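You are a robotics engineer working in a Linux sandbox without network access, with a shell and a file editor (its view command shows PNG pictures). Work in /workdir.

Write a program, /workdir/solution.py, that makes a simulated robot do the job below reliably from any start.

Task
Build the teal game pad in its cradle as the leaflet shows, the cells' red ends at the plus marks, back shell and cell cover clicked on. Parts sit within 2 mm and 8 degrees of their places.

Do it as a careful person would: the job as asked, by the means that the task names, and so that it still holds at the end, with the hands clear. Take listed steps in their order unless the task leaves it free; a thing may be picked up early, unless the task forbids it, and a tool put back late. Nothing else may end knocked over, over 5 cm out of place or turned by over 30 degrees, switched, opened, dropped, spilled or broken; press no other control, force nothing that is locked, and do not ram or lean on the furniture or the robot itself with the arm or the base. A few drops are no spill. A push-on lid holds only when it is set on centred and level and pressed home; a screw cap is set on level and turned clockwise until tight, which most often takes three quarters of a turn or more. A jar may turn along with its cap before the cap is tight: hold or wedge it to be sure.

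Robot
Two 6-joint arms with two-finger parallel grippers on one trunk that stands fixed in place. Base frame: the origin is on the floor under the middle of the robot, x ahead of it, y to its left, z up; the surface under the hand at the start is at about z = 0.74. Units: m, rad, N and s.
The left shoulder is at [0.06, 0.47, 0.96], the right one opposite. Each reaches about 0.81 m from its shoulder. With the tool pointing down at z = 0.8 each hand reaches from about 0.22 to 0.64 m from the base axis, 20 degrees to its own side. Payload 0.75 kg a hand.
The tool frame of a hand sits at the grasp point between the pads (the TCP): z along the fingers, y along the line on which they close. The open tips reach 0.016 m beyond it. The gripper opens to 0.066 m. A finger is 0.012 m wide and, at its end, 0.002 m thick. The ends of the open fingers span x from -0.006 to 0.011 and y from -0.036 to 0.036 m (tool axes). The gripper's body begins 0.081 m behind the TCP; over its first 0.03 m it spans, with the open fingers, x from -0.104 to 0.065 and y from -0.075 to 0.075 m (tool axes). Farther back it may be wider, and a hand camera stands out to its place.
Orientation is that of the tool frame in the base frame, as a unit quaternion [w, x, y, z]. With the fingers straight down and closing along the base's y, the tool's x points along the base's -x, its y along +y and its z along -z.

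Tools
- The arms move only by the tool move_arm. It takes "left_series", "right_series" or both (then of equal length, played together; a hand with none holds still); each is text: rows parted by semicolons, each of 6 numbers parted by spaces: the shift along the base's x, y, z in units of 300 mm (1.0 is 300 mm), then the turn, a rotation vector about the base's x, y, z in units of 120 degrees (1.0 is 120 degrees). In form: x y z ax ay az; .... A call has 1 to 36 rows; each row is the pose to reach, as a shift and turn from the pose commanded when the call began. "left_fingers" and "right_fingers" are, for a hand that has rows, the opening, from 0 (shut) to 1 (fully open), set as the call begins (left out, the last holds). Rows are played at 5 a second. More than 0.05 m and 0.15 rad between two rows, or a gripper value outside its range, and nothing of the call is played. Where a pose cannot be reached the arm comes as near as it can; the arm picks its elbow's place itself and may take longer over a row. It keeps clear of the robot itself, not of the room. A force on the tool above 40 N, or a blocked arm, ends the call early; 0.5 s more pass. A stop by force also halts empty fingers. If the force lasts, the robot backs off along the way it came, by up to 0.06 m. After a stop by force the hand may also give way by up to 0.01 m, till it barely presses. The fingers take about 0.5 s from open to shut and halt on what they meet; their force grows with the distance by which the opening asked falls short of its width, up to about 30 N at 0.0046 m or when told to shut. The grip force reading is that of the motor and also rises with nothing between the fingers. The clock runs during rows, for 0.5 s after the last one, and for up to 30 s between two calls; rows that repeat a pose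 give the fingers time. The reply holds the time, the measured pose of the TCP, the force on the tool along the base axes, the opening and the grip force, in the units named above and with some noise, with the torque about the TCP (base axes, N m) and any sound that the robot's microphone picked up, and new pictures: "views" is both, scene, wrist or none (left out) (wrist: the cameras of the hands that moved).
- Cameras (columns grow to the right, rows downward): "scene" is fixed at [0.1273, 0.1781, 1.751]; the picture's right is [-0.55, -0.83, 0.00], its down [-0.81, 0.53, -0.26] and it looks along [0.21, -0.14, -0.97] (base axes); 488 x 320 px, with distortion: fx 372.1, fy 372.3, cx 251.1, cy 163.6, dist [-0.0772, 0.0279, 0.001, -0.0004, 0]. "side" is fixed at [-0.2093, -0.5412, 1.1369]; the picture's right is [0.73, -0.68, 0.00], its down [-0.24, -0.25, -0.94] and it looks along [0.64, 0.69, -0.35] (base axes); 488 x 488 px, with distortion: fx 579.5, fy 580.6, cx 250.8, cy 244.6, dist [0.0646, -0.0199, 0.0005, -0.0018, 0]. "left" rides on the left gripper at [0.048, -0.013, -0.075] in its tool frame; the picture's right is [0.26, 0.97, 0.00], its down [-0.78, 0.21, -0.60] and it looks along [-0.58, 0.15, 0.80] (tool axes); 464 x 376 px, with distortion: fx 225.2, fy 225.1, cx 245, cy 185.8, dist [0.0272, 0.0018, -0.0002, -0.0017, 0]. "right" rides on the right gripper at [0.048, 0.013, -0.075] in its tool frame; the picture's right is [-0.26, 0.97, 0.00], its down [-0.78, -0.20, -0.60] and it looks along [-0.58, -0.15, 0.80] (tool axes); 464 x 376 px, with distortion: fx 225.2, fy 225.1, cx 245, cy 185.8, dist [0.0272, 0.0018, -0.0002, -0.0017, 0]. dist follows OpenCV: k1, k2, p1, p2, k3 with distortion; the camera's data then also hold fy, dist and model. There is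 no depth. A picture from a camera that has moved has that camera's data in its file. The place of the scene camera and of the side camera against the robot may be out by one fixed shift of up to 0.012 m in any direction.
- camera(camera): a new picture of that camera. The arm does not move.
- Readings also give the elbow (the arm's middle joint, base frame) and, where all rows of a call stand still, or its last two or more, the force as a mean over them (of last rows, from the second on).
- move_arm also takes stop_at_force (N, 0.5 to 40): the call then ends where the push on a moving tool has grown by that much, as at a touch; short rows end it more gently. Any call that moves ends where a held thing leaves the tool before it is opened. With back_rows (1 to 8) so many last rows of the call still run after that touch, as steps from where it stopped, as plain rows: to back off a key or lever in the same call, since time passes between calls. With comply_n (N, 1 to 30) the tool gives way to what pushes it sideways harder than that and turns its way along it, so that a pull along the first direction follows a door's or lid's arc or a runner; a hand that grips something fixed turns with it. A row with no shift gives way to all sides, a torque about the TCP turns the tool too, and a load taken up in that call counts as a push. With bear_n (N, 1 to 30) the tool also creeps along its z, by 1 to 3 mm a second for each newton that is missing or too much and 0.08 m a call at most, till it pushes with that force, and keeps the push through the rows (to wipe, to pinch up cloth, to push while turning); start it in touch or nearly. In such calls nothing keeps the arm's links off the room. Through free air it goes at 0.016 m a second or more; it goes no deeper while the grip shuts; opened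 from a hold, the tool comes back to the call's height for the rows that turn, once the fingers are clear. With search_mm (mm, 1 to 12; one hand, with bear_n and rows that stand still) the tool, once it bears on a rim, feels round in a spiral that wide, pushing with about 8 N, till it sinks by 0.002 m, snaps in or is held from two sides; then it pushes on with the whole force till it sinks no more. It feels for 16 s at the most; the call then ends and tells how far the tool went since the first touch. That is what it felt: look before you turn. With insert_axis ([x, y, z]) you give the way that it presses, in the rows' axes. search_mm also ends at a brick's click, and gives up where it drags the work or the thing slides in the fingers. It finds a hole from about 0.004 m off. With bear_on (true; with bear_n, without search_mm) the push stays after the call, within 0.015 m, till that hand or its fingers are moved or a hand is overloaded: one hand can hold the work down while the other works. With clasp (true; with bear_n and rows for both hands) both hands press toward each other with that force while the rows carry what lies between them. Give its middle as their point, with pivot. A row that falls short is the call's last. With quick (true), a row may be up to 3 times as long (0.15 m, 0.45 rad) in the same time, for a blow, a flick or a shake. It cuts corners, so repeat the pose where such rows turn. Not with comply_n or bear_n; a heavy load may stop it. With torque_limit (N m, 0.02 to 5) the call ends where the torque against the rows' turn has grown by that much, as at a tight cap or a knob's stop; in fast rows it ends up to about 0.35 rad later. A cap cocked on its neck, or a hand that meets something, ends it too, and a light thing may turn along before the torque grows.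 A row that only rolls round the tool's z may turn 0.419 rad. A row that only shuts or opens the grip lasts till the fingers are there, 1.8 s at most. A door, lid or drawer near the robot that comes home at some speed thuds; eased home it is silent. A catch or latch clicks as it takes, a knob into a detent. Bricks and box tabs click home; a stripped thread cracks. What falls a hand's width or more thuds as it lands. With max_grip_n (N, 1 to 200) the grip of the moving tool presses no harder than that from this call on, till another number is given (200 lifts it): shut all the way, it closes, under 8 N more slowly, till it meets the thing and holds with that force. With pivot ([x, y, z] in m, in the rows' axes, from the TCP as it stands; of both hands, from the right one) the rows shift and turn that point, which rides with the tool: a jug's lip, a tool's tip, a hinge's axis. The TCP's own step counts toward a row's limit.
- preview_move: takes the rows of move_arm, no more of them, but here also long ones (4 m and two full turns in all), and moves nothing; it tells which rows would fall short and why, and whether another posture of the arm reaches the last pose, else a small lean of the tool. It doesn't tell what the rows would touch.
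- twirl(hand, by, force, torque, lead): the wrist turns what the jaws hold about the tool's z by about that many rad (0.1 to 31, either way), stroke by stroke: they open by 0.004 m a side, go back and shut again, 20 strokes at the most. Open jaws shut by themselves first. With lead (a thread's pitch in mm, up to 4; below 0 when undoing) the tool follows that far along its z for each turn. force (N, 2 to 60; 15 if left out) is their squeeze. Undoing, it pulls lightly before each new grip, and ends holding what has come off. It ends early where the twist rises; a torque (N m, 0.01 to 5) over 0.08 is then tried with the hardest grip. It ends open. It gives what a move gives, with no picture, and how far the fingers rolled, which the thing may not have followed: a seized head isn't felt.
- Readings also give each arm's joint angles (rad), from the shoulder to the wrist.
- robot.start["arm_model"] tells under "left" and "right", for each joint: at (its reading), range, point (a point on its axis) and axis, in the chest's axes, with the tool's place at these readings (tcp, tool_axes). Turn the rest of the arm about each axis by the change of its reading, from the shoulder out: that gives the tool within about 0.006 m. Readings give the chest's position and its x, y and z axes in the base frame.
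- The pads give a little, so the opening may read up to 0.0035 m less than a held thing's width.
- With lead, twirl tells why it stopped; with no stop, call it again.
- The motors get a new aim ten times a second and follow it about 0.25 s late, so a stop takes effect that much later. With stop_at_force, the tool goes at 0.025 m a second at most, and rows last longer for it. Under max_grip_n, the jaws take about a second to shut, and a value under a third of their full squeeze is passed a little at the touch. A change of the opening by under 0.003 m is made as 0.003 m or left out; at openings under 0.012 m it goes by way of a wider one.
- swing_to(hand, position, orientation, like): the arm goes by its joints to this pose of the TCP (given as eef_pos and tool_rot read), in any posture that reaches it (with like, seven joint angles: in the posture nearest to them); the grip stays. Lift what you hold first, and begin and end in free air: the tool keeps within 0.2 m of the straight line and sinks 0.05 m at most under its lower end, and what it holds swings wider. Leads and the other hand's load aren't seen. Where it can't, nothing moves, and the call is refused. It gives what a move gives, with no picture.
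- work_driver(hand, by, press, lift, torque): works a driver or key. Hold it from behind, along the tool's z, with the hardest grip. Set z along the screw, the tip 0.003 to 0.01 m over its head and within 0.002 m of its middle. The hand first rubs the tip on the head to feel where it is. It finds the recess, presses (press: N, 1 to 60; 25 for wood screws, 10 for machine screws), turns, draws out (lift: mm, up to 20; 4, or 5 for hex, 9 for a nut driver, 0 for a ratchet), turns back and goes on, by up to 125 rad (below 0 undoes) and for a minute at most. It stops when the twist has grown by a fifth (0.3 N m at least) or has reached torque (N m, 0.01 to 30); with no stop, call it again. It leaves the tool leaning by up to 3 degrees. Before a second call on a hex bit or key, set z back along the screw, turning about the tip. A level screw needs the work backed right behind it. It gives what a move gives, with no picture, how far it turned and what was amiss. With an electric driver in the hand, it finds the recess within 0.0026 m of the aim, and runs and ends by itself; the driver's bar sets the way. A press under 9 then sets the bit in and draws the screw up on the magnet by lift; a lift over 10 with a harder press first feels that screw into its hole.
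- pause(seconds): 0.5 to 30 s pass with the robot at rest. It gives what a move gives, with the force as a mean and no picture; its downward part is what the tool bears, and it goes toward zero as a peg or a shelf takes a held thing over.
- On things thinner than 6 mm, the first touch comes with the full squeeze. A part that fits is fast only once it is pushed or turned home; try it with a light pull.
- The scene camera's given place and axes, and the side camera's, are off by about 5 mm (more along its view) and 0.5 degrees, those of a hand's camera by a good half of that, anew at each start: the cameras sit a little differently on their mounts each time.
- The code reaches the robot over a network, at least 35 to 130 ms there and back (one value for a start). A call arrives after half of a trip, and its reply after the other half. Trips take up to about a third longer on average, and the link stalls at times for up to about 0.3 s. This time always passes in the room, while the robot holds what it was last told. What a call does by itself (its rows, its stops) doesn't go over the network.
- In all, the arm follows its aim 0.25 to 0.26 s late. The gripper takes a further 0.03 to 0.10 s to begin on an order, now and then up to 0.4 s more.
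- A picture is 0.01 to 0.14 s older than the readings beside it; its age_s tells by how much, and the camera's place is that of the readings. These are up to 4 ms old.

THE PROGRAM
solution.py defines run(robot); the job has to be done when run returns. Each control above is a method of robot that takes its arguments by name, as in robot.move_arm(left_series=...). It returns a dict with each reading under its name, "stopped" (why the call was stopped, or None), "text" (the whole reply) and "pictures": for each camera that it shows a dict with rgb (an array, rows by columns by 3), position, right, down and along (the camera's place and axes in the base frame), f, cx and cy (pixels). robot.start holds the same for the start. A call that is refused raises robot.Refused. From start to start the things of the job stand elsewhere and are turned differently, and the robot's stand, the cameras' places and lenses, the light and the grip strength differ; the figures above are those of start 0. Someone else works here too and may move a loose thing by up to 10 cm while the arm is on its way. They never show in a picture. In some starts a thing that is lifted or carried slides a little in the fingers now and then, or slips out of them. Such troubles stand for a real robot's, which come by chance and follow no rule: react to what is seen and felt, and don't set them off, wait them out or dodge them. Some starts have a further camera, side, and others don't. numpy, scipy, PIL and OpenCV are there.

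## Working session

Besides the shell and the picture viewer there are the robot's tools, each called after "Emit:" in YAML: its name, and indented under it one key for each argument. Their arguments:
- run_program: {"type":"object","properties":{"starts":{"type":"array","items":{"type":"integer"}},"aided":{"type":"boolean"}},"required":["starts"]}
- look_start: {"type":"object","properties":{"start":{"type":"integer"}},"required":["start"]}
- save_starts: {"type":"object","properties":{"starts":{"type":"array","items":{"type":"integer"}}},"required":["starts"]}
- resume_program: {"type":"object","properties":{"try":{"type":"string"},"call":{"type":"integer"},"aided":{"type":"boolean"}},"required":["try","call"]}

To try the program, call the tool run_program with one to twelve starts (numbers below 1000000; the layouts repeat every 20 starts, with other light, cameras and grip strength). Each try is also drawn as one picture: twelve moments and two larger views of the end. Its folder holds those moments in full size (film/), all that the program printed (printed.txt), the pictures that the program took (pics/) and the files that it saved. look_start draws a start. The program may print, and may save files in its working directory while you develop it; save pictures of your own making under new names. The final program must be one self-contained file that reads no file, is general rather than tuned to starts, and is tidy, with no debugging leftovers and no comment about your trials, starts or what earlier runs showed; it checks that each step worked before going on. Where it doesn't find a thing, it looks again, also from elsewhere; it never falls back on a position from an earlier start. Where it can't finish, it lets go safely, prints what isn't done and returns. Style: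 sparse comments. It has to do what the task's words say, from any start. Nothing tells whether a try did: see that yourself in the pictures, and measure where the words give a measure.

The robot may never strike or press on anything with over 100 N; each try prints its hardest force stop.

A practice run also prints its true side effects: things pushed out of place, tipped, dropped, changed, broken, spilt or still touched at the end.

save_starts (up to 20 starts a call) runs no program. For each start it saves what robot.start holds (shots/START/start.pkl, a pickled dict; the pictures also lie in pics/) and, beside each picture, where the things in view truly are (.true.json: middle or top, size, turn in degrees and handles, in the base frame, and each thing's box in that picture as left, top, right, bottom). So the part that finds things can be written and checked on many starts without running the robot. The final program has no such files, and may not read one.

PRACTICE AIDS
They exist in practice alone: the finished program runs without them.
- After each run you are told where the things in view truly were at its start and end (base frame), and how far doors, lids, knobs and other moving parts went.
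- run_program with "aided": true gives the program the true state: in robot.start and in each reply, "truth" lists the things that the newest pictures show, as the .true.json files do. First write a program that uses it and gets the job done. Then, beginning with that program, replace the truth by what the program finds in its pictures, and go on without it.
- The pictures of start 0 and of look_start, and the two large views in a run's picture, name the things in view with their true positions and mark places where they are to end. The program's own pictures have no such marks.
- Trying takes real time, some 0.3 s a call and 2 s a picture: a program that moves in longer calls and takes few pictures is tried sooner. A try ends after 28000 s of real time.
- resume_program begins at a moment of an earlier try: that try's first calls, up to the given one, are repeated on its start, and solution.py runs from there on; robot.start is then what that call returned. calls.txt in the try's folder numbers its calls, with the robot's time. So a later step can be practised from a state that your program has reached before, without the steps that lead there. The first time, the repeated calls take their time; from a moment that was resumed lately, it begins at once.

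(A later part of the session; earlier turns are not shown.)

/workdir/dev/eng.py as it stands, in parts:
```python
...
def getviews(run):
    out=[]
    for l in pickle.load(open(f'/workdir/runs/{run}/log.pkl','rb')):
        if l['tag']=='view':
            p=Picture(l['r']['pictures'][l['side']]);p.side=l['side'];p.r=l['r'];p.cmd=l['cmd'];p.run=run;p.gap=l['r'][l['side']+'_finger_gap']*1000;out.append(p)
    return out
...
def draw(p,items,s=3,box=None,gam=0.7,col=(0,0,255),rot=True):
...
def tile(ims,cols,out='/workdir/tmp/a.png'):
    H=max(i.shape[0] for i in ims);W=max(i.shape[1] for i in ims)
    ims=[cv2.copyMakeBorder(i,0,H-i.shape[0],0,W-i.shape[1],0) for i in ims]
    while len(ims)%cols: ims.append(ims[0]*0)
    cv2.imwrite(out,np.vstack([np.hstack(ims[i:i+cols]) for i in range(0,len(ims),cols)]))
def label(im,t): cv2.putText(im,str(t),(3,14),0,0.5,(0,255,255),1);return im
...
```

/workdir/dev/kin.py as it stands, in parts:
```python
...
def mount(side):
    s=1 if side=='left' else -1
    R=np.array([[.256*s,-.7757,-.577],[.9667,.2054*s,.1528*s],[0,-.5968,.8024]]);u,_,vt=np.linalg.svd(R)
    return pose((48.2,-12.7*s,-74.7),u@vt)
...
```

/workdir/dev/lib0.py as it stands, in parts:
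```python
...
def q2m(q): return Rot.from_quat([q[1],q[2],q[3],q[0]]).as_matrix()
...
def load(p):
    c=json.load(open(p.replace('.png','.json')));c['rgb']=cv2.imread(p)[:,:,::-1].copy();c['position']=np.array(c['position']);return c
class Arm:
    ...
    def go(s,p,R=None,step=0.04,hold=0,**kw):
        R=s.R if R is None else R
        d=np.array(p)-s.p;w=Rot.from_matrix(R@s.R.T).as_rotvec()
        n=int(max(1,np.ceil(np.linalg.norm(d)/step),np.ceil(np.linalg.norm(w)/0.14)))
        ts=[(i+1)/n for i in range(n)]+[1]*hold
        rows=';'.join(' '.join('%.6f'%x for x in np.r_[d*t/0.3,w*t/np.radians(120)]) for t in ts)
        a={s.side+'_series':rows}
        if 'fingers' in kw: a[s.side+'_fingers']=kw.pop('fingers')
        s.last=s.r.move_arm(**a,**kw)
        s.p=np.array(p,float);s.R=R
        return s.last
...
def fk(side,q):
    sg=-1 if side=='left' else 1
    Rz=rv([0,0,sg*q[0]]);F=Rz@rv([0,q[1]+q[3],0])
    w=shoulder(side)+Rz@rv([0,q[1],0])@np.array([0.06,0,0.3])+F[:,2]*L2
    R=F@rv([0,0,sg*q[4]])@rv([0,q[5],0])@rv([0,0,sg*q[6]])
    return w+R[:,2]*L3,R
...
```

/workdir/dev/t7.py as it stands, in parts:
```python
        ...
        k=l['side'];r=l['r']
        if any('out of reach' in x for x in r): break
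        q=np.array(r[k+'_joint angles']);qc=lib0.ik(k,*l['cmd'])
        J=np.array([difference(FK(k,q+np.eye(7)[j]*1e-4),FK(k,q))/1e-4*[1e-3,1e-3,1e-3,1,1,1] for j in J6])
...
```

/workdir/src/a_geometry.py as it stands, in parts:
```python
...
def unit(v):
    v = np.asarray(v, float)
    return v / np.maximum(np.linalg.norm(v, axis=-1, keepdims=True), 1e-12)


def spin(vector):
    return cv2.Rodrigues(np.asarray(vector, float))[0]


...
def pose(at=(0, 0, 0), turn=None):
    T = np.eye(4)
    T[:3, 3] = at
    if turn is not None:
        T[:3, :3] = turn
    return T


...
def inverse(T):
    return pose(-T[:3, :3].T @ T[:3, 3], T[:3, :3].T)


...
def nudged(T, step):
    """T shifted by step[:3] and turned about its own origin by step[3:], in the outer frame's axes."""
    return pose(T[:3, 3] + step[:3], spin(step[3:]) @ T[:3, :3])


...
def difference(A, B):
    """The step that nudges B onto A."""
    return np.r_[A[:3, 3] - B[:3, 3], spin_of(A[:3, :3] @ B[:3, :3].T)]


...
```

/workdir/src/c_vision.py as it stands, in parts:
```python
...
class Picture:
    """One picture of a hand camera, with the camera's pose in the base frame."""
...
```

View /workdir/tmp/a.png

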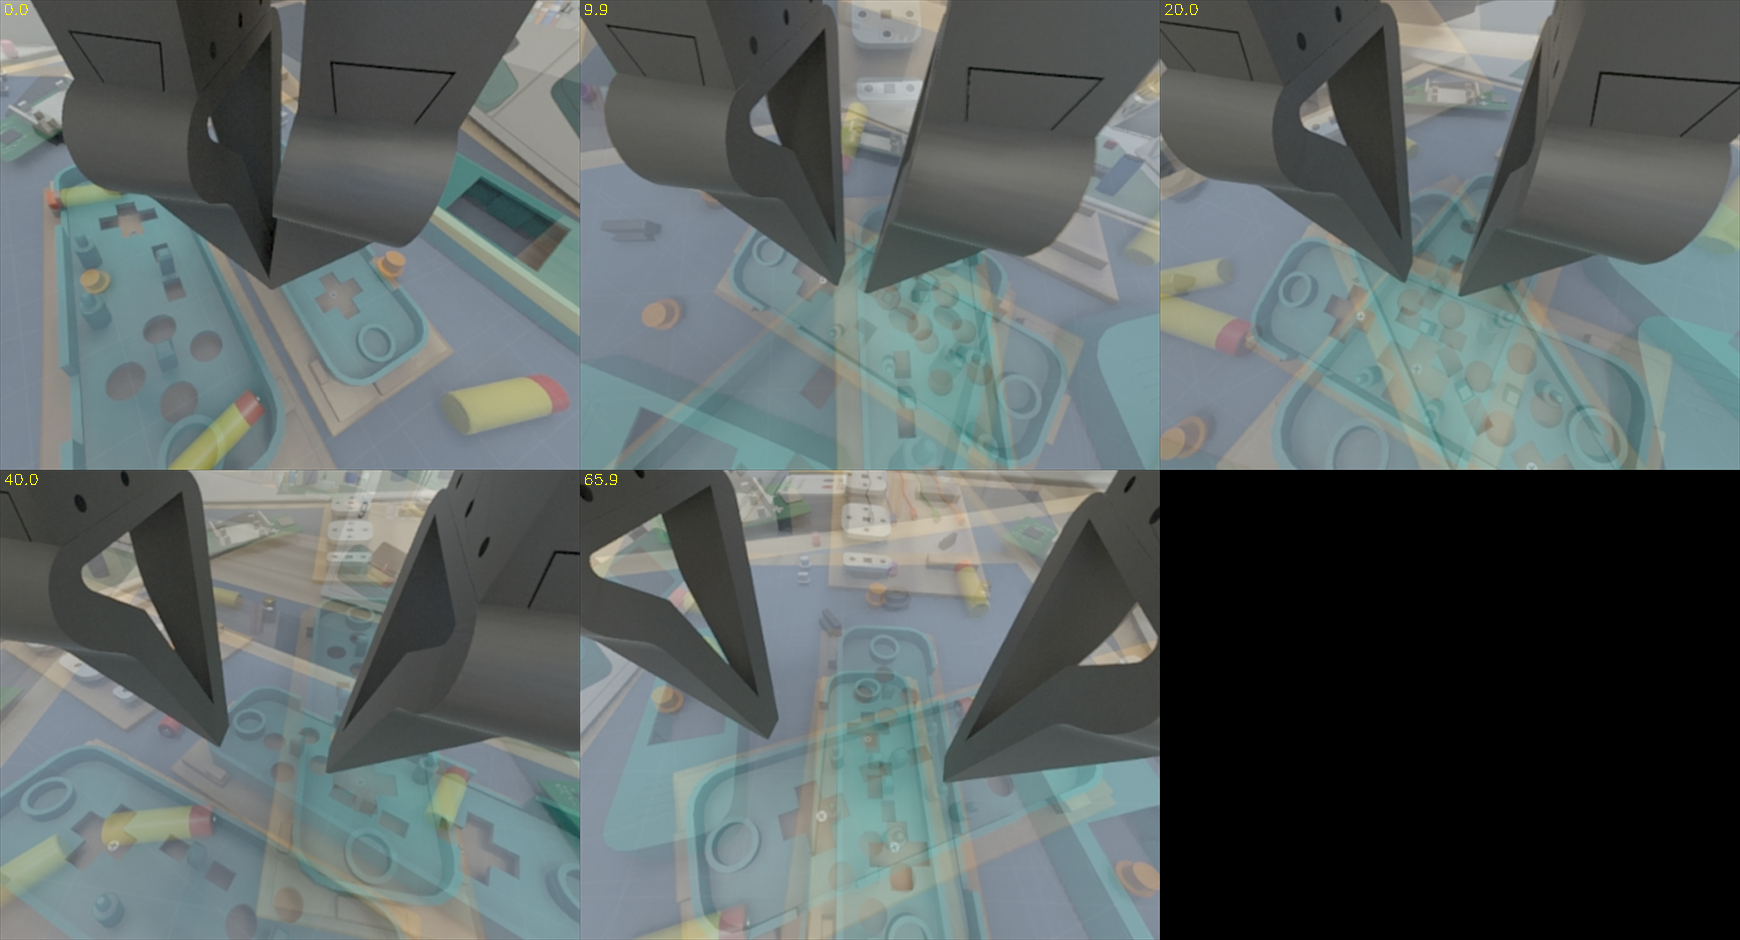

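```bash
cd /workdir/dev; python - <<'EOF'
exec(open('kin.py').read().split("if __name__")[0])
np.set_printoptions(precision=2)
ims=[]
for side in ('left','right'):
  M=[]
  for s in range(20):
    st=pickle.load(open(f'/workdir/shots/{s}/start.pkl','rb'));p=Picture(st['pictures'][side])
    tool=pose(np.array(st[side+'_eef_pos'])*1000,lib0.q2m(st[side+'_tool_rot']))
    M.append(difference(inverse(tool)@p.read,mount(side))*[1,1,1,1e3,1e3,1e3])
    if side=='left' and s<10: ims.append(label(draw(p,[],2,(140,120,340,200),gam=.6),s))
  print(np.array(M)[:6],np.mean(M,0),np.std(M,0))
print(st['pictures']['left']['position'],st['pictures']['left']['right'])
tile(ims,2)
EOF
```

```text
[[-0.43 -0.95 -0.1   0.07  1.56 -0.37]
 [-0.35  0.8  -0.16 -0.02  2.13  2.47]
 [-0.45  0.8   0.14  0.97 -0.63  1.18]
 [-0.8   0.2  -0.18 -0.55 -0.61  0.13]
 [ 0.23  1.21 -0.35  0.68 -0.12  0.2 ]
 [ 0.62 -0.35 -0.04 -1.14 -0.77 -0.92]] [-0.16 -0.21 -0.15 -0.33 -0.15  0.05] [0.72 0.89 0.12 0.92 1.37 1.16]
[[ 0.85 -0.34  0.47  1.32  0.39 -0.12]
 [-0.45  0.01  0.53 -0.88  0.89  1.72]
 [-0.83 -0.2   0.47  1.77  1.26  0.47]
 [-0.43 -0.8   0.18  0.27  0.6   0.78]
 [-0.65  0.5   0.18  1.28  0.67  1.31]
 [ 0.02  0.6   0.08  0.02  1.96  1.43]] [ 0.06 -0.05  0.28  0.19  0.23  0.31] [0.76 0.63 0.12 1.12 1.12 1.4 ]
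[0.3  0.04 1.03] [-0.26  0.97  0.01]
```

View /workdir/tmp/a.png

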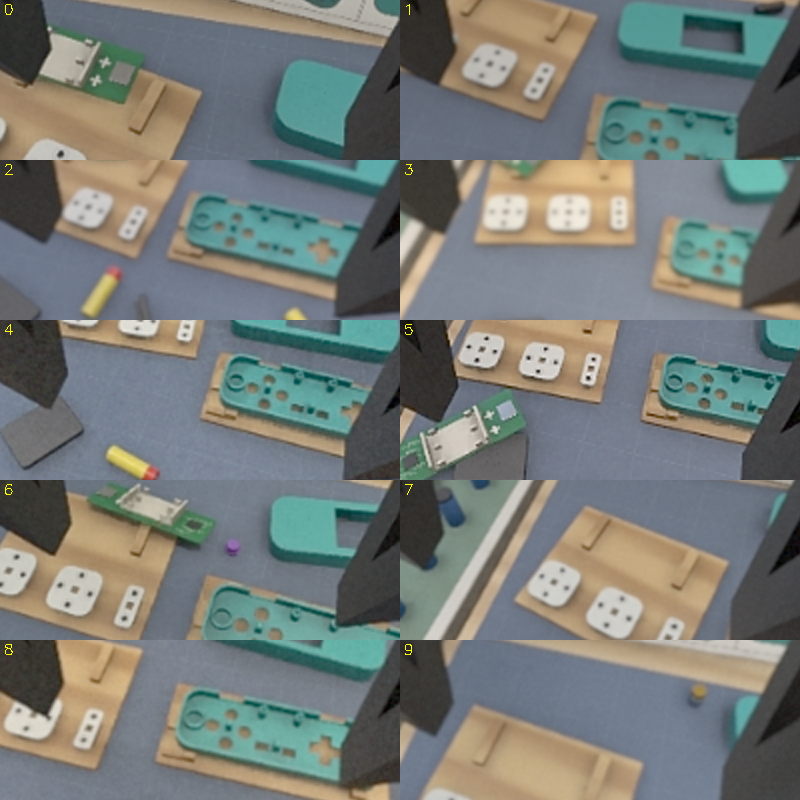

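```bash
cd /workdir; cat > src/b_arm.py <<'EOF'


# ---------------------------------------------------------------- arms

UPPER_ARM, ELBOW_BEND, FOREARM, HAND = np.hypot(300, 60), np.arctan2(60, 300), 300.0, 199.8
LOWEST = np.array([-3.0, -1.5, 0.58, -2.9, 0.2, -3.05])
HIGHEST = np.array([3.0, 1.2, 2.9, 2.9, 2.15, 3.05])
FULL_GAP = 66.0
DOWN = np.diag([-1.0, 1.0, -1.0])


def about(axis, angles):
    return Rotation.from_rotvec(np.multiply.outer(np.ravel(angles), axis)).as_matrix().reshape(np.shape(angles) + (3, 3))


def aimed(at, yaw=0.0, lean=0.0):
    """A tool pose with the fingers down, leaning away from the camera's side, turned about the vertical."""
    return pose(at, spin(Z * np.radians(yaw)) @ spin(-Y * np.radians(lean)) @ DOWN)


class Arm:
    """One arm: its kinematics with their calibration, and moves that allow for sag and friction."""

    def __init__(self, robot, side):
        self.robot, self.side = robot, side
        self.sign = -1 if side == 'left' else 1
        self.shoulder = np.array([60.0, -470.0 * self.sign, 960.0])
        along = unit([-0.577, -0.1528 * self.sign, 0.8024])
        right = unit(np.cross(along, Z)) * -self.sign
        self.nominal_mount = pose((48.2, 12.7 * self.sign, -74.7), np.c_[right, np.cross(along, right), along])
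        self.mount = self.nominal_mount.copy()
        self.errors = np.zeros(6)
        self.encoder_bias = np.zeros(6)
        self.note(robot.start)
        self.aim = self.q.copy()
        self.opening = FULL_GAP

    def forward(self, q):
        q = np.moveaxis(np.asarray(q, float), -1, 0)
        base = about(Z, self.sign * q[0])
        forearm = base @ about(Y, q[1] + q[2])
        R = forearm @ about(Z, self.sign * q[3]) @ about(Y, q[4]) @ about(Z, self.sign * q[5])
        T = np.zeros(R.shape[:-2] + (4, 4))
        T[..., :3, :3], T[..., 3, 3] = R, 1
        T[..., :3, 3] = self.shoulder + base @ about(Y, q[1]) @ (60, 0, 300) + FOREARM * forearm[..., 2] + HAND * R[..., 2]
        return T

    def backward(self, T):
        wrist = T[..., :3, 3] - HAND * T[..., :3, 2] - self.shoulder
        yaw = np.arctan2(wrist[..., 1], wrist[..., 0])
        cosine = ((wrist ** 2).sum(-1) - UPPER_ARM ** 2 - FOREARM ** 2) / (2 * UPPER_ARM * FOREARM)
        elbow = np.arccos(np.clip(cosine, -1, 1))
        upper = (np.arctan2(np.hypot(wrist[..., 0], wrist[..., 1]), wrist[..., 2])
                 - np.arctan2(FOREARM * np.sin(elbow), UPPER_ARM + FOREARM * np.cos(elbow)))
        M = np.swapaxes(about(Z, yaw) @ about(Y, upper + elbow), -1, -2) @ T[..., :3, :3]
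        return np.stack([self.sign * yaw, upper - ELBOW_BEND, elbow + ELBOW_BEND,
                         self.sign * np.arctan2(M[..., 1, 2], M[..., 0, 2]), np.arccos(np.clip(M[..., 2, 2], -1, 1)),
                         self.sign * np.arctan2(M[..., 2, 1], -M[..., 2, 0])], -1)

    def tool_at(self, q):
        return self.forward(q + self.errors)

    def joints_for(self, T):
        return self.backward(T) - self.errors

    @property
    def tool(self):
        return self.tool_at(self.q)

    @staticmethod
    def play(q):
        """How far the joints sag behind their aim, and the half width of their friction bands."""
        forearm = np.sin(q[1] + q[2])
        lever = 0.6 * np.sin(q[1] + ELBOW_BEND) + 0.3 * forearm
        return (np.array([0, 7.2 + 26.7 * lever, 10.4 * forearm - 3.7, 0, 1, 0]) / 1000,
                np.array([2.5, 10.5 + 14.5 * lever, 7.3, 3, 3.8, 2.5]) / 1000)

    def note(self, reply):
        self.reply = reply
        self.gap = 1000 * reply[self.side + '_finger_gap']
        self.force = np.array(reply[self.side + '_force'])
        encoders = np.delete(reply[self.side + '_joint angles'], 2)
        shot = (reply.get('pictures') or {}).get(self.side)
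        self.picture = Picture(shot) if shot else None
        if shot:
            self.q = self.backward(self.picture.read @ inverse(self.nominal_mount))
            self.encoder_bias += 0.3 * (self.q - encoders - self.encoder_bias)
            self.picture.q, self.picture.gap, self.picture.arm = self.q, self.gap, self
            self.picture.pose = self.tool @ self.mount
        else:
            self.q = encoders + self.encoder_bias
        return self.picture

    def swing(self, q):
        """Goes by the joints; this also makes the commanded pose known."""
        T = self.forward(q)
        turn = Rotation.from_matrix(T[:3, :3]).as_quat(scalar_first=True)
        self.note(self.robot.swing_to(hand=self.side, position=list(T[:3, 3] / 1000), orientation=list(turn),
                                      like=list(np.insert(q, 2, 0))))
        self.aim = np.array(q)

    def leads(self, path):
        """The aims that bring the joints along the path."""
        sag, band = self.play(self.q)
        lead, before, aims = np.clip(self.aim + sag - self.q, -band, band), self.q, []
        for q in path:
            sag, band = self.play(q)
            lead = np.clip(lead + 10 * (q - before), -band, band)
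            aims.append(q - sag + lead)
            before = q
        return aims

    def play_rows(self, aims, opening=None, look=False, **options):
        """Plays joint aims as rows, with more rows between those that lie too far apart."""
        rows, before = [], self.aim
        for aim in aims:
            for n in itertools.count(1):
                steps = before + np.outer(np.arange(n + 1) / n, aim - before)
                poses = self.forward(steps)
                if all((np.linalg.norm(difference(B, A).reshape(2, 3), axis=1) < (48, 0.147)).all()
                       for A, B in zip(poses, poses[1:])):
                    break
            rows += zip(steps[1:], poses[1:])
            before = aim
        if opening is not None:
            self.opening = float(np.clip(opening, 0, FULL_GAP))
            options[self.side + '_fingers'] = self.opening / FULL_GAP
        while rows:
            batch, rows = rows[:36], rows[36:]
            start = self.forward(self.aim)
            scale = np.repeat([300, np.radians(120)], 3)
            options[self.side + '_series'] = ';'.join(
                ' '.join(f'{x:.7f}' for x in difference(T, start) / scale) for _, T in batch)
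            self.note(self.robot.move_arm(views='wrist' if look and not rows else 'none', **options))
            self.aim = batch[-1][0]
            if self.reply['stopped'] or any('out of reach' in key for key in self.reply):
                return False
        return True

    def follow(self, path, rest=1, **options):
        aims = self.leads(path)
        return self.play_rows(aims + aims[-1:] * rest, **options)

    def line(self, T, step=12.0, start=None):
        """Joints along a straight way to T."""
        start = self.tool if start is None else start
        way = difference(T, start)
        n = int(max(np.linalg.norm(way[:3]) / step, np.linalg.norm(way[3:]) / 0.1)) + 1
        return list(self.joints_for(np.array([nudged(start, way * (k + 1) / n) for k in range(n)])))

    def arc(self, q, start=None):
        """Joints along the way to q in joint space."""
        start = self.q if start is None else start
        way = difference(self.tool_at(q), self.tool_at(start))
        n = int(max(np.linalg.norm(way[:3]) / 36, abs(q - start).max() / 0.125, np.linalg.norm(way[3:]) / 0.125)) + 1
        return [start + (q - start) * (k + 1) / n for k in range(n)]
EOF
python - <<'EOF'
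exec(open('/workdir/dev/eng.py').read())
sys.path.insert(0,'/workdir/dev');import lib0
class R: pass
r=R();r.start=pickle.load(open('/workdir/shots/3/start.pkl','rb'))
np.set_printoptions(precision=4)
for s in ('left','right'):
    a=Arm(r,s);print(a.nominal_mount,a.q,r.start[s+'_joint angles'])
    q=np.random.uniform(-1,1,(3,6))*.3+[.5,.5,1.5,.3,1,2];print(abs(a.backward(a.forward(q))-q).max(),a.forward(q[0])[:3,3],lib0.fk(s,np.insert(q[0],2,0))[0])
EOF
```

```text
[[  0.256   -0.7756  -0.577   48.2   ]
 [  0.9667   0.2054   0.1528 -12.7   ]
 [ -0.      -0.5969   0.8024 -74.7   ]
 [  0.       0.       0.       1.    ]] [1.0728 0.4393 0.9308 0.0005 1.786  1.0727] [1.075, 0.442, 0.0, 0.929, 0.0, 1.785, 1.073]
4.440892098500626e-16 [448.8212  69.996  851.1649] [0.4488 0.07   0.8512]
[[  0.256    0.7756  -0.577   48.2   ]
 [ -0.9667   0.2054  -0.1528  12.7   ]
 [ -0.       0.5969   0.8024 -74.7   ]
 [  0.       0.       0.       1.    ]] [ 1.1914  0.1147  2.1796 -1.4191  1.288  -1.1563] [0.702, 0.122, 0.0, 1.658, 0.0, 1.374, 0.7]
4.440892098500626e-16 [ 508.9034 -213.0974  956.0708] [ 0.5089 -0.2131  0.9561]
```

```bash
cd /workdir; sed -i 's/right = unit(np.cross(along, Z)) \* -self.sign/right = unit(np.cross(along, Z))/' src/b_arm.py
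cat > dev/e5.py <<'EOF'


SHELL={0:(.432,.14),1:(.475,.002),2:(.49,.063),3:(.486,-.038),4:(.479,.012),5:(.481,.003),6:(.365,-.008),7:(.489,-.012),8:(.425,-.046),9:(.423,.096),10:(.535,.052),11:(.419,.054),12:(.477,.017),13:(.523,.066),14:(.519,.06),15:(.424,.09),16:(.49,.07),17:(.442,.104),18:(.487,.009),19:(.478,-.052)}
def run(robot):
    import os,pickle,time
    t0=time.time()
    s=int(os.getcwd().split('start')[-1].split('_')[0]);log=[]
    arms=[Arm(robot,k) for k in ('left','right')]
    def ok(q): return (q>=LOWEST).all() and (q<=HIGHEST).all()
    def rec(a,tag,good=True):
        if not good: print('short',tag,[v for k,v in a.reply.items() if 'reach' in k],a.reply['stopped']);a.swing(a.q)
        log.append(dict(tag=tag,side=a.side,aim=a.aim,want=a.want,r={k:v for k,v in a.reply.items() if k!='text'}))
    def go(a,T,tag,**kw):
        a.want=a.joints_for(T)
        if not ok(a.want): print('not ok',tag,a.want.round(2));return
        rec(a,tag,a.follow(a.arc(a.want),look=tag!='move',**kw))
    home=lambda a:aimed((270,-330*a.sign,960))
    for a in arms: a.swing(a.joints_for(home(a)))
    c=np.r_[np.array(SHELL[s%20])*1000,755]
    for a in arms:
        y=-a.sign
        for x,yy,lean in ((270,330,-15),(270,90,-15),(420,90,-10),(420,330,-10),(540,330,5),(520,130,10)):
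            go(a,aimed((x,y*yy,925),0,lean),'survey')
        radial=np.degrees(np.arctan2(*(c-a.shoulder)[1::-1]))
        for roll,lean,side,dist in ((-160,20,0,150),(-85,0,20,170),(-20,-15,-15,140),(50,10,0,210),(100,0,-20,150),(165,10,15,180)):
            for extra in range(0,40,3):
                R=spin(Z*np.radians(radial))@spin(-Y*np.radians(lean+extra))@spin(X*np.radians(side))@spin(Z*np.radians(roll))@DOWN
                T=pose(c-R@(unit([-.36,.1*y,.93])*dist+a.mount[:3,3]),R)
                q=a.joints_for(T)
                if ok(q) and q[2]>.7: break
            T[2,3]=max(T[2,3],815)
            go(a,T,'shell')
        go(a,aimed((330,y*100,900),0,-20),'move')
        for gap in (66,44,24,8):
            rec(a,'finger',a.play_rows([a.aim]*3,opening=gap,look=True))
        a.play_rows([a.aim],opening=66)
        if s%20 in (6,11,9,8) and a.side=='left':
            b={6:(484,-40,760),11:(535,-4,760)}.get(s%20,c+[125,0,5])
            for roll in (-165,-110,-55,0,55,110,165):
                for extra in range(0,40,3):
                    R=spin(Z*np.radians(radial))@spin(-Y*np.radians(extra))@spin(Z*np.radians(roll))@DOWN
                    T=pose(b-R@(unit([-.36,.1*y,.93])*165+a.mount[:3,3]),R)
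                    q=a.joints_for(T)
                    if ok(q) and q[2]>.65: break
                T[2,3]=max(T[2,3],825)
                go(a,T,'back')
        go(a,home(a),'move')
    pickle.dump(log,open('log.pkl','wb'))
    print('real',round(time.time()-t0),'sim',a.reply['clock'])
EOF
cat src/*.py dev/e5.py > solution.py
```

```text
(no output)
```

Emit:
run_program:
  starts: [26,31,29,28,20,21,22,23,24,25]
  aided: true

```text
start 26: the program ran to its end; ended at 140 s after 50 calls; force stops 0; side effects: none; picture: runs/009_start26/film.png
truly, at the start (base frame, m): orange round key middle [0.422, -0.152, 0.747], turned 145.0 degrees; purple round key middle [0.45, 0.078, 0.747], turned -12.0 degrees; white round key middle [0.372, -0.145, 0.747], turned -45.0 degrees; pink round key middle [0.2, 0.021, 0.747], turned 91.0 degrees; cross key middle [0.41, -0.201, 0.749], turned -11.0 degrees; menu key middle [0.226, -0.242, 0.747], turned -143.0 degrees; menu key middle [0.228, -0.325, 0.747], turned -57.0 degrees; shoulder key middle [0.283, -0.037, 0.747], turned -165.0 degrees; rumble motor middle [0.261, -0.221, 0.752], turned 52.0 degrees; shoulder key middle [0.299, -0.285, 0.747], turned -89.0 degrees; rumble motor middle [0.314, -0.181, 0.752], turned -169.0 degrees; square contact pad middle [0.363, 0.267, 0.756], turned -90.0 degrees; square contact pad middle [0.363, 0.201, 0.756], turned -90.0 degrees; narrow contact pad middle [0.363, 0.149, 0.756], turned 0.0 degrees; circuit board middle [0.468, 0.166, 0.757], turned 83.0 degrees; pad cell middle [0.229, 0.068, 0.747], turned -56.0 degrees
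truly, at the end (base frame, m): orange round key middle [0.422, -0.152, 0.747], turned 145.0 degrees; purple round key middle [0.45, 0.078, 0.747], turned -12.0 degrees; white round key middle [0.372, -0.145, 0.747], turned -45.0 degrees; pink round key middle [0.2, 0.021, 0.747], turned 91.0 degrees; cross key middle [0.41, -0.201, 0.749], turned -11.0 degrees; menu key middle [0.226, -0.242, 0.747], turned -143.0 degrees; menu key middle [0.228, -0.325, 0.747], turned -57.0 degrees; shoulder key middle [0.283, -0.037, 0.747], turned -165.0 degrees; rumble motor middle [0.261, -0.221, 0.752], turned 52.0 degrees; shoulder key middle [0.299, -0.285, 0.747], turned -89.0 degrees; rumble motor middle [0.314, -0.181, 0.752], turned -169.0 degrees; square contact pad middle [0.363, 0.267, 0.756], turned -90.0 degrees; square contact pad middle [0.363, 0.201, 0.756], turned -90.0 degrees; narrow contact pad middle [0.363, 0.149, 0.756], turned 0.0 degrees; circuit board middle [0.468, 0.166, 0.757], turned 83.0 degrees; pad cell middle [0.229, 0.068, 0.747], turned -56.0 degrees
real 90 sim 140.1

start 31: the program ran to its end; ended at 133 s after 49 calls; force stops 0; side effects: none; picture: runs/009_start31/film.png
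truly, at the start (base frame, m): orange round key middle [0.298, 0.084, 0.747], turned 109.0 degrees; purple round key middle [0.39, -0.244, 0.747], turned -75.0 degrees; white round key middle [0.5, -0.261, 0.747], turned -164.0 degrees; pink round key middle [0.494, -0.336, 0.747], turned -139.0 degrees; cross key middle [0.391, -0.178, 0.749], turned -85.0 degrees; menu key middle [0.498, -0.222, 0.747], turned -1.0 degrees; menu key middle [0.26, -0.114, 0.747], turned -149.0 degrees; shoulder key middle [0.306, -0.33, 0.747], turned 50.0 degrees; rumble motor middle [0.564, 0.199, 0.752], turned 170.0 degrees; shoulder key middle [0.46, -0.13, 0.747], turned 119.0 degrees; rumble motor middle [0.299, -0.178, 0.752], turned 132.0 degrees; square contact pad middle [0.42, 0.324, 0.756], turned -91.0 degrees; square contact pad middle [0.419, 0.258, 0.756], turned -91.0 degrees; narrow contact pad middle [0.418, 0.206, 0.756], turned -1.0 degrees; circuit board middle [0.306, 0.264, 0.757], turned 28.0 degrees; pad cell middle [0.306, 0.158, 0.747], turned 164.0 degrees
truly, at the end (base frame, m): orange round key middle [0.298, 0.084, 0.747], turned 109.0 degrees; purple round key middle [0.39, -0.244, 0.747], turned -75.0 degrees; white round key middle [0.5, -0.261, 0.747], turned -164.0 degrees; pink round key middle [0.494, -0.336, 0.747], turned -139.0 degrees; cross key middle [0.391, -0.178, 0.749], turned -85.0 degrees; menu key middle [0.498, -0.222, 0.747], turned -1.0 degrees; menu key middle [0.26, -0.114, 0.747], turned -149.0 degrees; shoulder key middle [0.306, -0.33, 0.747], turned 50.0 degrees; rumble motor middle [0.564, 0.199, 0.752], turned 170.0 degrees; shoulder key middle [0.46, -0.13, 0.747], turned 119.0 degrees; rumble motor middle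 [0.299, -0.178, 0.752], turned 132.0 degrees; square contact pad middle [0.42, 0.324, 0.756], turned -91.0 degrees; square contact pad middle [0.419, 0.258, 0.756], turned -91.0 degrees; narrow contact pad middle [0.418, 0.206, 0.756], turned -1.0 degrees; circuit board middle [0.306, 0.264, 0.757], turned 28.0 degrees; pad cell middle [0.306, 0.158, 0.747], turned 164.0 degrees
real 90 sim 132.5

start 29: the program ran to its end; ended at 142 s after 50 calls; force stops 0; side effects: none; picture: runs/009_start29/film.png
truly, at the start (base frame, m): orange round key middle [0.316, -0.061, 0.747], turned 118.0 degrees; purple round key middle [0.366, -0.042, 0.747], turned -118.0 degrees; white round key middle [0.345, 0.053, 0.747], turned 72.0 degrees; pink round key middle [0.367, -0.119, 0.747], turned 22.0 degrees; cross key middle [0.468, -0.087, 0.749], turned -17.0 degrees; menu key middle [0.415, -0.098, 0.747], turned 2.0 degrees; menu key middle [0.553, -0.113, 0.747], turned 151.0 degrees; shoulder key middle [0.342, 0.16, 0.747], turned 4.0 degrees; rumble motor middle [0.592, 0.17, 0.752], turned 70.0 degrees; shoulder key middle [0.326, -0.184, 0.747], turned 72.0 degrees; rumble motor middle [0.27, 0.079, 0.752], turned -19.0 degrees; square contact pad middle [0.43, 0.354, 0.756], turned -97.0 degrees; square contact pad middle [0.422, 0.288, 0.756], turned -97.0 degrees; narrow contact pad middle [0.416, 0.237, 0.756], turned -7.0 degrees; circuit board middle [0.377, 0.326, 0.75], turned 84.0 degrees; pad cell middle [0.273, 0.151, 0.747], turned 28.0 degrees
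truly, at the end (base frame, m): orange round key middle [0.316, -0.061, 0.747], turned 118.0 degrees; purple round key middle [0.366, -0.042, 0.747], turned -118.0 degrees; white round key middle [0.345, 0.053, 0.747], turned 72.0 degrees; pink round key middle [0.367, -0.119, 0.747], turned 22.0 degrees; cross key middle [0.468, -0.087, 0.749], turned -17.0 degrees; menu key middle [0.415, -0.098, 0.747], turned 2.0 degrees; menu key middle [0.553, -0.113, 0.747], turned 151.0 degrees; shoulder key middle [0.342, 0.16, 0.747], turned 4.0 degrees; rumble motor middle [0.592, 0.17, 0.752], turned 70.0 degrees; shoulder key middle [0.326, -0.184, 0.747], turned 72.0 degrees; rumble motor middle [0.27, 0.079, 0.752], turned -19.0 degrees; square contact pad middle [0.43, 0.354, 0.756], turned -97.0 degrees; square contact pad middle [0.422, 0.288, 0.756], turned -97.0 degrees; narrow contact pad middle [0.416, 0.237, 0.756], turned -7.0 degrees; circuit board middle [0.377, 0.326, 0.75], turned 84.0 degrees; pad cell middle [0.273, 0.151, 0.747], turned 28.0 degrees
real 87 sim 141.9

start 28: the program ran to its end; ended at 137 s after 50 calls; force stops 0; side effects: none; picture: runs/009_start28/film.png
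truly, at the start (base frame, m): orange round key middle [0.396, -0.388, 0.747], turned 86.0 degrees; purple round key middle [0.486, -0.298, 0.747], turned 156.0 degrees; white round key middle [0.345, -0.244, 0.747], turned -99.0 degrees; pink round key middle [0.382, -0.192, 0.747], turned -147.0 degrees; cross key middle [0.692, -0.251, 0.749], turned -116.0 degrees; menu key middle [0.49, -0.177, 0.747], turned 172.0 degrees; menu key middle [0.42, -0.237, 0.747], turned -9.0 degrees; shoulder key middle [0.549, -0.195, 0.747], turned 45.0 degrees; rumble motor middle [0.289, -0.185, 0.752], turned 114.0 degrees; shoulder key middle [0.308, -0.092, 0.747], turned 21.0 degrees; rumble motor middle [0.431, -0.195, 0.752], turned 60.0 degrees; square contact pad middle [0.397, 0.225, 0.756], turned -91.0 degrees; square contact pad middle [0.396, 0.159, 0.756], turned -91.0 degrees; narrow contact pad middle [0.394, 0.107, 0.756], turned -1.0 degrees; circuit board middle [0.295, 0.076, 0.754], turned 118.0 degrees; pad cell middle [0.334, 0.012, 0.747], turned 93.0 degrees
truly, at the end (base frame, m): orange round key middle [0.396, -0.388, 0.747], turned 86.0 degrees; purple round key middle [0.486, -0.298, 0.747], turned 156.0 degrees; white round key middle [0.345, -0.244, 0.747], turned -99.0 degrees; pink round key middle [0.382, -0.192, 0.747], turned -147.0 degrees; cross key middle [0.692, -0.251, 0.749], turned -116.0 degrees; menu key middle [0.49, -0.177, 0.747], turned 172.0 degrees; menu key middle [0.42, -0.237, 0.747], turned -9.0 degrees; shoulder key middle [0.549, -0.195, 0.747], turned 45.0 degrees; rumble motor middle [0.289, -0.185, 0.752], turned 114.0 degrees; shoulder key middle [0.308, -0.092, 0.747], turned 21.0 degrees; rumble motor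 middle [0.431, -0.195, 0.752], turned 60.0 degrees; square contact pad middle [0.397, 0.225, 0.756], turned -91.0 degrees; square contact pad middle [0.396, 0.159, 0.756], turned -91.0 degrees; narrow contact pad middle [0.394, 0.107, 0.756], turned -1.0 degrees; circuit board middle [0.295, 0.076, 0.754], turned 118.0 degrees; pad cell middle [0.334, 0.012, 0.747], turned 93.0 degrees
real 87 sim 137.2

start 20: the program ran to its end; ended at 114 s after 41 calls; force stops 0; side effects: none; picture: runs/009_start20/film.png
truly, at the start (base frame, m): orange round key middle [0.489, -0.009, 0.747], turned 137.0 degrees; purple round key middle [0.346, 0.012, 0.747], turned 150.0 degrees; white round key middle [0.447, -0.034, 0.747], turned -100.0 degrees; pink round key middle [0.491, -0.06, 0.747], turned -125.0 degrees; cross key middle [0.313, -0.258, 0.749], turned 76.0 degrees; menu key middle [0.337, 0.091, 0.747], turned -18.0 degrees; menu key middle [0.542, -0.053, 0.747], turned -11.0 degrees; shoulder key middle [0.393, -0.107, 0.747], turned 131.0 degrees; rumble motor middle [0.295, -0.094, 0.752], turned -158.0 degrees; shoulder key middle [0.339, 0.188, 0.747], turned -168.0 degrees; rumble motor middle [0.347, -0.036, 0.752], turned -134.0 degrees; square contact pad middle [0.469, 0.408, 0.756], turned -102.0 degrees; square contact pad middle [0.456, 0.344, 0.756], turned -102.0 degrees; narrow contact pad middle [0.445, 0.293, 0.756], turned -12.0 degrees; circuit board middle [0.55, 0.372, 0.759], turned -96.0 degrees; pad cell middle [0.341, 0.246, 0.747], turned -160.0 degrees
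truly, at the end (base frame, m): orange round key middle [0.489, -0.009, 0.747], turned 137.0 degrees; purple round key middle [0.346, 0.012, 0.747], turned 150.0 degrees; white round key middle [0.447, -0.034, 0.747], turned -100.0 degrees; pink round key middle [0.491, -0.06, 0.747], turned -125.0 degrees; cross key middle [0.313, -0.258, 0.749], turned 76.0 degrees; menu key middle [0.337, 0.091, 0.747], turned -18.0 degrees; menu key middle [0.542, -0.053, 0.747], turned -11.0 degrees; shoulder key middle [0.393, -0.107, 0.747], turned 131.0 degrees; rumble motor middle [0.295, -0.094, 0.752], turned -158.0 degrees; shoulder key middle [0.339, 0.188, 0.747], turned -168.0 degrees; rumble motor middle [0.347, -0.036, 0.752], turned -134.0 degrees; square contact pad middle [0.469, 0.408, 0.756], turned -102.0 degrees; square contact pad middle [0.456, 0.344, 0.756], turned -102.0 degrees; narrow contact pad middle [0.445, 0.293, 0.756], turned -12.0 degrees; circuit board middle [0.55, 0.372, 0.759], turned -96.0 degrees; pad cell middle [0.341, 0.246, 0.747], turned -160.0 degrees
not ok shell [ 1.13  1.32  0.2  -0.32  1.25  0.56]
real 75 sim 113.6

start 21: the program ran to its end; ended at 107 s after 42 calls; force stops 0; side effects: none; picture: runs/009_start21/film.png
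truly, at the start (base frame, m): orange round key middle [0.294, -0.371, 0.747], turned -162.0 degrees; purple round key middle [0.531, -0.047, 0.747], turned 97.0 degrees; white round key middle [0.603, -0.196, 0.747], turned -167.0 degrees; pink round key middle [0.383, 0.046, 0.747], turned 24.0 degrees; cross key middle [0.626, -0.132, 0.749], turned -153.0 degrees; menu key middle [0.335, -0.106, 0.747], turned -89.0 degrees; menu key middle [0.287, -0.028, 0.747], turned 37.0 degrees; shoulder key middle [0.504, -0.145, 0.747], turned 115.0 degrees; rumble motor middle [0.45, -0.192, 0.752], turned 22.0 degrees; shoulder key middle [0.654, -0.064, 0.747], turned 115.0 degrees; rumble motor middle [0.295, -0.126, 0.752], turned -40.0 degrees; square contact pad middle [0.536, 0.261, 0.756], turned -101.0 degrees; square contact pad middle [0.523, 0.196, 0.756], turned -101.0 degrees; narrow contact pad middle [0.514, 0.145, 0.756], turned -11.0 degrees; circuit board middle [0.396, 0.3, 0.746], turned -144.0 degrees; pad cell middle [0.392, -0.099, 0.747], turned 14.0 degrees
truly, at the end (base frame, m): orange round key middle [0.294, -0.371, 0.747], turned -162.0 degrees; purple round key middle [0.531, -0.047, 0.747], turned 97.0 degrees; white round key middle [0.603, -0.196, 0.747], turned -167.0 degrees; pink round key middle [0.383, 0.046, 0.747], turned 24.0 degrees; cross key middle [0.626, -0.132, 0.749], turned -153.0 degrees; menu key middle [0.335, -0.106, 0.747], turned -89.0 degrees; menu key middle [0.287, -0.028, 0.747], turned 37.0 degrees; shoulder key middle [0.504, -0.145, 0.747], turned 115.0 degrees; rumble motor middle [0.45, -0.192, 0.752], turned 22.0 degrees; shoulder key middle [0.654, -0.064, 0.747], turned 115.0 degrees; rumble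 motor middle [0.295, -0.126, 0.752], turned -40.0 degrees; square contact pad middle [0.536, 0.261, 0.756], turned -101.0 degrees; square contact pad middle [0.523, 0.196, 0.756], turned -101.0 degrees; narrow contact pad middle [0.514, 0.145, 0.756], turned -11.0 degrees; circuit board middle [0.396, 0.3, 0.746], turned -144.0 degrees; pad cell middle [0.392, -0.099, 0.747], turned 14.0 degrees
real 69 sim 106.9

start 22: the program ran to its end; ended at 112 s after 42 calls; force stops 0; side effects: none; picture: runs/009_start22/film.png
truly, at the start (base frame, m): orange round key middle [0.552, -0.323, 0.747], turned -136.0 degrees; purple round key middle [0.533, -0.073, 0.747], turned -88.0 degrees; white round key middle [0.326, -0.286, 0.747], turned -97.0 degrees; pink round key middle [0.293, 0.132, 0.747], turned -153.0 degrees; cross key middle [0.532, -0.216, 0.749], turned -148.0 degrees; menu key middle [0.299, -0.043, 0.747], turned -102.0 degrees; menu key middle [0.52, -0.29, 0.747], turned -23.0 degrees; shoulder key middle [0.449, -0.093, 0.747], turned 24.0 degrees; rumble motor middle [0.399, -0.16, 0.752], turned -1.0 degrees; shoulder key middle [0.372, 0.147, 0.747], turned -150.0 degrees; rumble motor middle [0.319, -0.084, 0.752], turned 21.0 degrees; square contact pad middle [0.468, 0.304, 0.756], turned -96.0 degrees; square contact pad middle [0.461, 0.238, 0.756], turned -96.0 degrees; narrow contact pad middle [0.456, 0.186, 0.756], turned -6.0 degrees; circuit board middle [0.595, 0.268, 0.751], turned -164.0 degrees; pad cell middle [0.382, 0.19, 0.747], turned -10.0 degrees
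truly, at the end (base frame, m): orange round key middle [0.552, -0.323, 0.747], turned -136.0 degrees; purple round key middle [0.533, -0.073, 0.747], turned -88.0 degrees; white round key middle [0.326, -0.286, 0.747], turned -97.0 degrees; pink round key middle [0.293, 0.132, 0.747], turned -153.0 degrees; cross key middle [0.532, -0.216, 0.749], turned -148.0 degrees; menu key middle [0.299, -0.043, 0.747], turned -102.0 degrees; menu key middle [0.52, -0.29, 0.747], turned -23.0 degrees; shoulder key middle [0.449, -0.093, 0.747], turned 24.0 degrees; rumble motor middle [0.399, -0.16, 0.752], turned -1.0 degrees; shoulder key middle [0.372, 0.147, 0.747], turned -150.0 degrees; rumble motor middle [0.319, -0.084, 0.752], turned 21.0 degrees; square contact pad middle [0.468, 0.304, 0.756], turned -96.0 degrees; square contact pad middle [0.461, 0.238, 0.756], turned -96.0 degrees; narrow contact pad middle [0.456, 0.186, 0.756], turned -6.0 degrees; circuit board middle [0.595, 0.268, 0.751], turned -164.0 degrees; pad cell middle [0.382, 0.19, 0.747], turned -10.0 degrees
real 79 sim 112.0

start 23: the program ran to its end; ended at 109 s after 42 calls; force stops 0; side effects: none; picture: runs/009_start23/film.png
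truly, at the start (base frame, m): orange round key middle [0.307, -0.041, 0.747], turned 54.0 degrees; purple round key middle [0.563, -0.39, 0.747], turned -120.0 degrees; white round key middle [0.441, -0.432, 0.747], turned 93.0 degrees; pink round key middle [0.335, -0.422, 0.747], turned 143.0 degrees; cross key middle [0.634, -0.309, 0.749], turned 19.0 degrees; menu key middle [0.368, -0.15, 0.747], turned 139.0 degrees; menu key middle [0.498, -0.224, 0.747], turned 158.0 degrees; shoulder key middle [0.295, -0.309, 0.747], turned -25.0 degrees; rumble motor middle [0.468, -0.293, 0.752], turned -35.0 degrees; shoulder key middle [0.56, -0.22, 0.747], turned -50.0 degrees; rumble motor middle [0.402, -0.314, 0.752], turned -65.0 degrees; square contact pad middle [0.475, 0.207, 0.756], turned -77.0 degrees; square contact pad middle [0.49, 0.142, 0.756], turned -77.0 degrees; narrow contact pad middle [0.501, 0.092, 0.756], turned 13.0 degrees; circuit board middle [0.57, 0.25, 0.757], turned -113.0 degrees; pad cell middle [0.358, 0.04, 0.747], turned 22.0 degrees
truly, at the end (base frame, m): orange round key middle [0.307, -0.041, 0.747], turned 54.0 degrees; purple round key middle [0.563, -0.39, 0.747], turned -120.0 degrees; white round key middle [0.441, -0.432, 0.747], turned 93.0 degrees; pink round key middle [0.335, -0.422, 0.747], turned 143.0 degrees; cross key middle [0.634, -0.309, 0.749], turned 19.0 degrees; menu key middle [0.368, -0.15, 0.747], turned 139.0 degrees; menu key middle [0.498, -0.224, 0.747], turned 158.0 degrees; shoulder key middle [0.295, -0.309, 0.747], turned -25.0 degrees; rumble motor middle [0.468, -0.293, 0.752], turned -35.0 degrees; shoulder key middle [0.56, -0.22, 0.747], turned -50.0 degrees; rumble motor middle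 [0.402, -0.314, 0.752], turned -65.0 degrees; square contact pad middle [0.475, 0.207, 0.756], turned -77.0 degrees; square contact pad middle [0.49, 0.142, 0.756], turned -77.0 degrees; narrow contact pad middle [0.501, 0.092, 0.756], turned 13.0 degrees; circuit board middle [0.57, 0.25, 0.757], turned -113.0 degrees; pad cell middle [0.358, 0.04, 0.747], turned 22.0 degrees
real 74 sim 109.1

start 24: the program ran to its end; ended at 107 s after 42 calls; force stops 0; side effects: none; picture: runs/009_start24/film.png
truly, at the start (base frame, m): orange round key middle [0.564, -0.164, 0.747], turned -51.0 degrees; purple round key middle [0.559, -0.271, 0.747], turned 171.0 degrees; white round key middle [0.629, -0.143, 0.747], turned 128.0 degrees; pink round key middle [0.321, 0.006, 0.747], turned 43.0 degrees; cross key middle [0.465, -0.325, 0.749], turned 62.0 degrees; menu key middle [0.422, -0.245, 0.747], turned -81.0 degrees; menu key middle [0.343, -0.051, 0.747], turned 160.0 degrees; shoulder key middle [0.556, -0.32, 0.747], turned -122.0 degrees; rumble motor middle [0.304, 0.116, 0.752], turned 63.0 degrees; shoulder key middle [0.333, -0.381, 0.747], turned -12.0 degrees; rumble motor middle [0.409, -0.194, 0.752], turned -79.0 degrees; square contact pad middle [0.52, 0.253, 0.756], turned -85.0 degrees; square contact pad middle [0.526, 0.188, 0.756], turned -85.0 degrees; narrow contact pad middle [0.53, 0.136, 0.756], turned 5.0 degrees; circuit board middle [0.639, 0.218, 0.754], turned 43.0 degrees; pad cell middle [0.369, 0.14, 0.747], turned -103.0 degrees
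truly, at the end (base frame, m): orange round key middle [0.564, -0.164, 0.747], turned -51.0 degrees; purple round key middle [0.559, -0.271, 0.747], turned 171.0 degrees; white round key middle [0.629, -0.143, 0.747], turned 128.0 degrees; pink round key middle [0.321, 0.006, 0.747], turned 43.0 degrees; cross key middle [0.465, -0.325, 0.749], turned 62.0 degrees; menu key middle [0.422, -0.245, 0.747], turned -81.0 degrees; menu key middle [0.343, -0.051, 0.747], turned 160.0 degrees; shoulder key middle [0.556, -0.32, 0.747], turned -122.0 degrees; rumble motor middle [0.304, 0.116, 0.752], turned 63.0 degrees; shoulder key middle [0.333, -0.381, 0.747], turned -12.0 degrees; rumble motor middle [0.409, -0.194, 0.752], turned -79.0 degrees; square contact pad middle [0.52, 0.253, 0.756], turned -85.0 degrees; square contact pad middle [0.526, 0.188, 0.756], turned -85.0 degrees; narrow contact pad middle [0.53, 0.136, 0.756], turned 5.0 degrees; circuit board middle [0.639, 0.218, 0.754], turned 43.0 degrees; pad cell middle [0.369, 0.14, 0.747], turned -103.0 degrees
real 76 sim 107.3

start 25: the program ran to its end; ended at 109 s after 42 calls; force stops 0; side effects: none; picture: runs/009_start25/film.png
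truly, at the start (base frame, m): orange round key middle [0.307, -0.152, 0.747], turned -14.0 degrees; purple round key middle [0.486, -0.255, 0.747], turned -166.0 degrees; white round key middle [0.664, -0.296, 0.747], turned 3.0 degrees; pink round key middle [0.324, -0.111, 0.747], turned -174.0 degrees; cross key middle [0.434, -0.17, 0.749], turned 52.0 degrees; menu key middle [0.554, -0.228, 0.747], turned 119.0 degrees; menu key middle [0.595, -0.317, 0.747], turned 95.0 degrees; shoulder key middle [0.38, -0.32, 0.747], turned 44.0 degrees; rumble motor middle [0.514, -0.173, 0.752], turned 10.0 degrees; shoulder key middle [0.428, -0.259, 0.747], turned -74.0 degrees; rumble motor middle [0.36, -0.083, 0.752], turned -32.0 degrees; square contact pad middle [0.468, 0.272, 0.756], turned -88.0 degrees; square contact pad middle [0.47, 0.206, 0.756], turned -88.0 degrees; narrow contact pad middle [0.472, 0.155, 0.756], turned 2.0 degrees; circuit board middle [0.371, 0.26, 0.757], turned -49.0 degrees; pad cell middle [0.342, 0.107, 0.747], turned 61.0 degrees
truly, at the end (base frame, m): orange round key middle [0.307, -0.152, 0.747], turned -14.0 degrees; purple round key middle [0.486, -0.255, 0.747], turned -166.0 degrees; white round key middle [0.664, -0.296, 0.747], turned 3.0 degrees; pink round key middle [0.324, -0.111, 0.747], turned -174.0 degrees; cross key middle [0.434, -0.17, 0.749], turned 52.0 degrees; menu key middle [0.554, -0.228, 0.747], turned 119.0 degrees; menu key middle [0.595, -0.317, 0.747], turned 95.0 degrees; shoulder key middle [0.38, -0.32, 0.747], turned 44.0 degrees; rumble motor middle [0.514, -0.173, 0.752], turned 10.0 degrees; shoulder key middle [0.428, -0.259, 0.747], turned -74.0 degrees; rumble motor middle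 [0.36, -0.083, 0.752], turned -32.0 degrees; square contact pad middle [0.468, 0.272, 0.756], turned -88.0 degrees; square contact pad middle [0.47, 0.206, 0.756], turned -88.0 degrees; narrow contact pad middle [0.472, 0.155, 0.756], turned 2.0 degrees; circuit board middle [0.371, 0.26, 0.757], turned -49.0 degrees; pad cell middle [0.342, 0.107, 0.747], turned 61.0 degrees
real 77 sim 108.6
```

```bash
cd /workdir/dev; cat >> eng.py <<'EOF'
class _R: pass
def loadrun(run):
    L=pickle.load(open(f'/workdir/runs/{run}/log.pkl','rb'));r=_R();r.start=L[0]['r']
    arms={k:Arm(r,k) for k in ('left','right')};out=[]
    for l in L:
        p=arms[l['side']].note(l['r'])
        if p is not None: p.tag=l['tag'];p.l=l;p.side=l['side'];p.run=run;out.append(p)
    return arms,out
def ticks(im,s,box,step=20):
    for x in range(int(box[0])//step*step,int(box[2]),step):
        X_=int((x-box[0])*s+(s-1)/2);cv2.line(im,(X_,0),(X_,6),(0,255,255));cv2.putText(im,str(x),(X_-10,18),0,.35,(0,255,255))
    for y in range(int(box[1])//step*step,int(box[3]),step):
        Y_=int((y-box[1])*s+(s-1)/2);cv2.line(im,(0,Y_),(6,Y_),(0,255,255));cv2.putText(im,str(y),(8,Y_+4),0,.35,(0,255,255))
    return im
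EOF
python - <<'EOF'
exec(open('eng.py').read())
arms,V=loadrun('009_start24')
F=[p for p in V if p.tag=='finger' and p.side=='left'];print([p.gap for p in F])
box=(0,100,464,376)
tile([draw(p,[],2,box,gam=.5,rot=False) for p in F],2)
EOF
```

```text
[66.0, 44.0, 24.0, 8.0]
```

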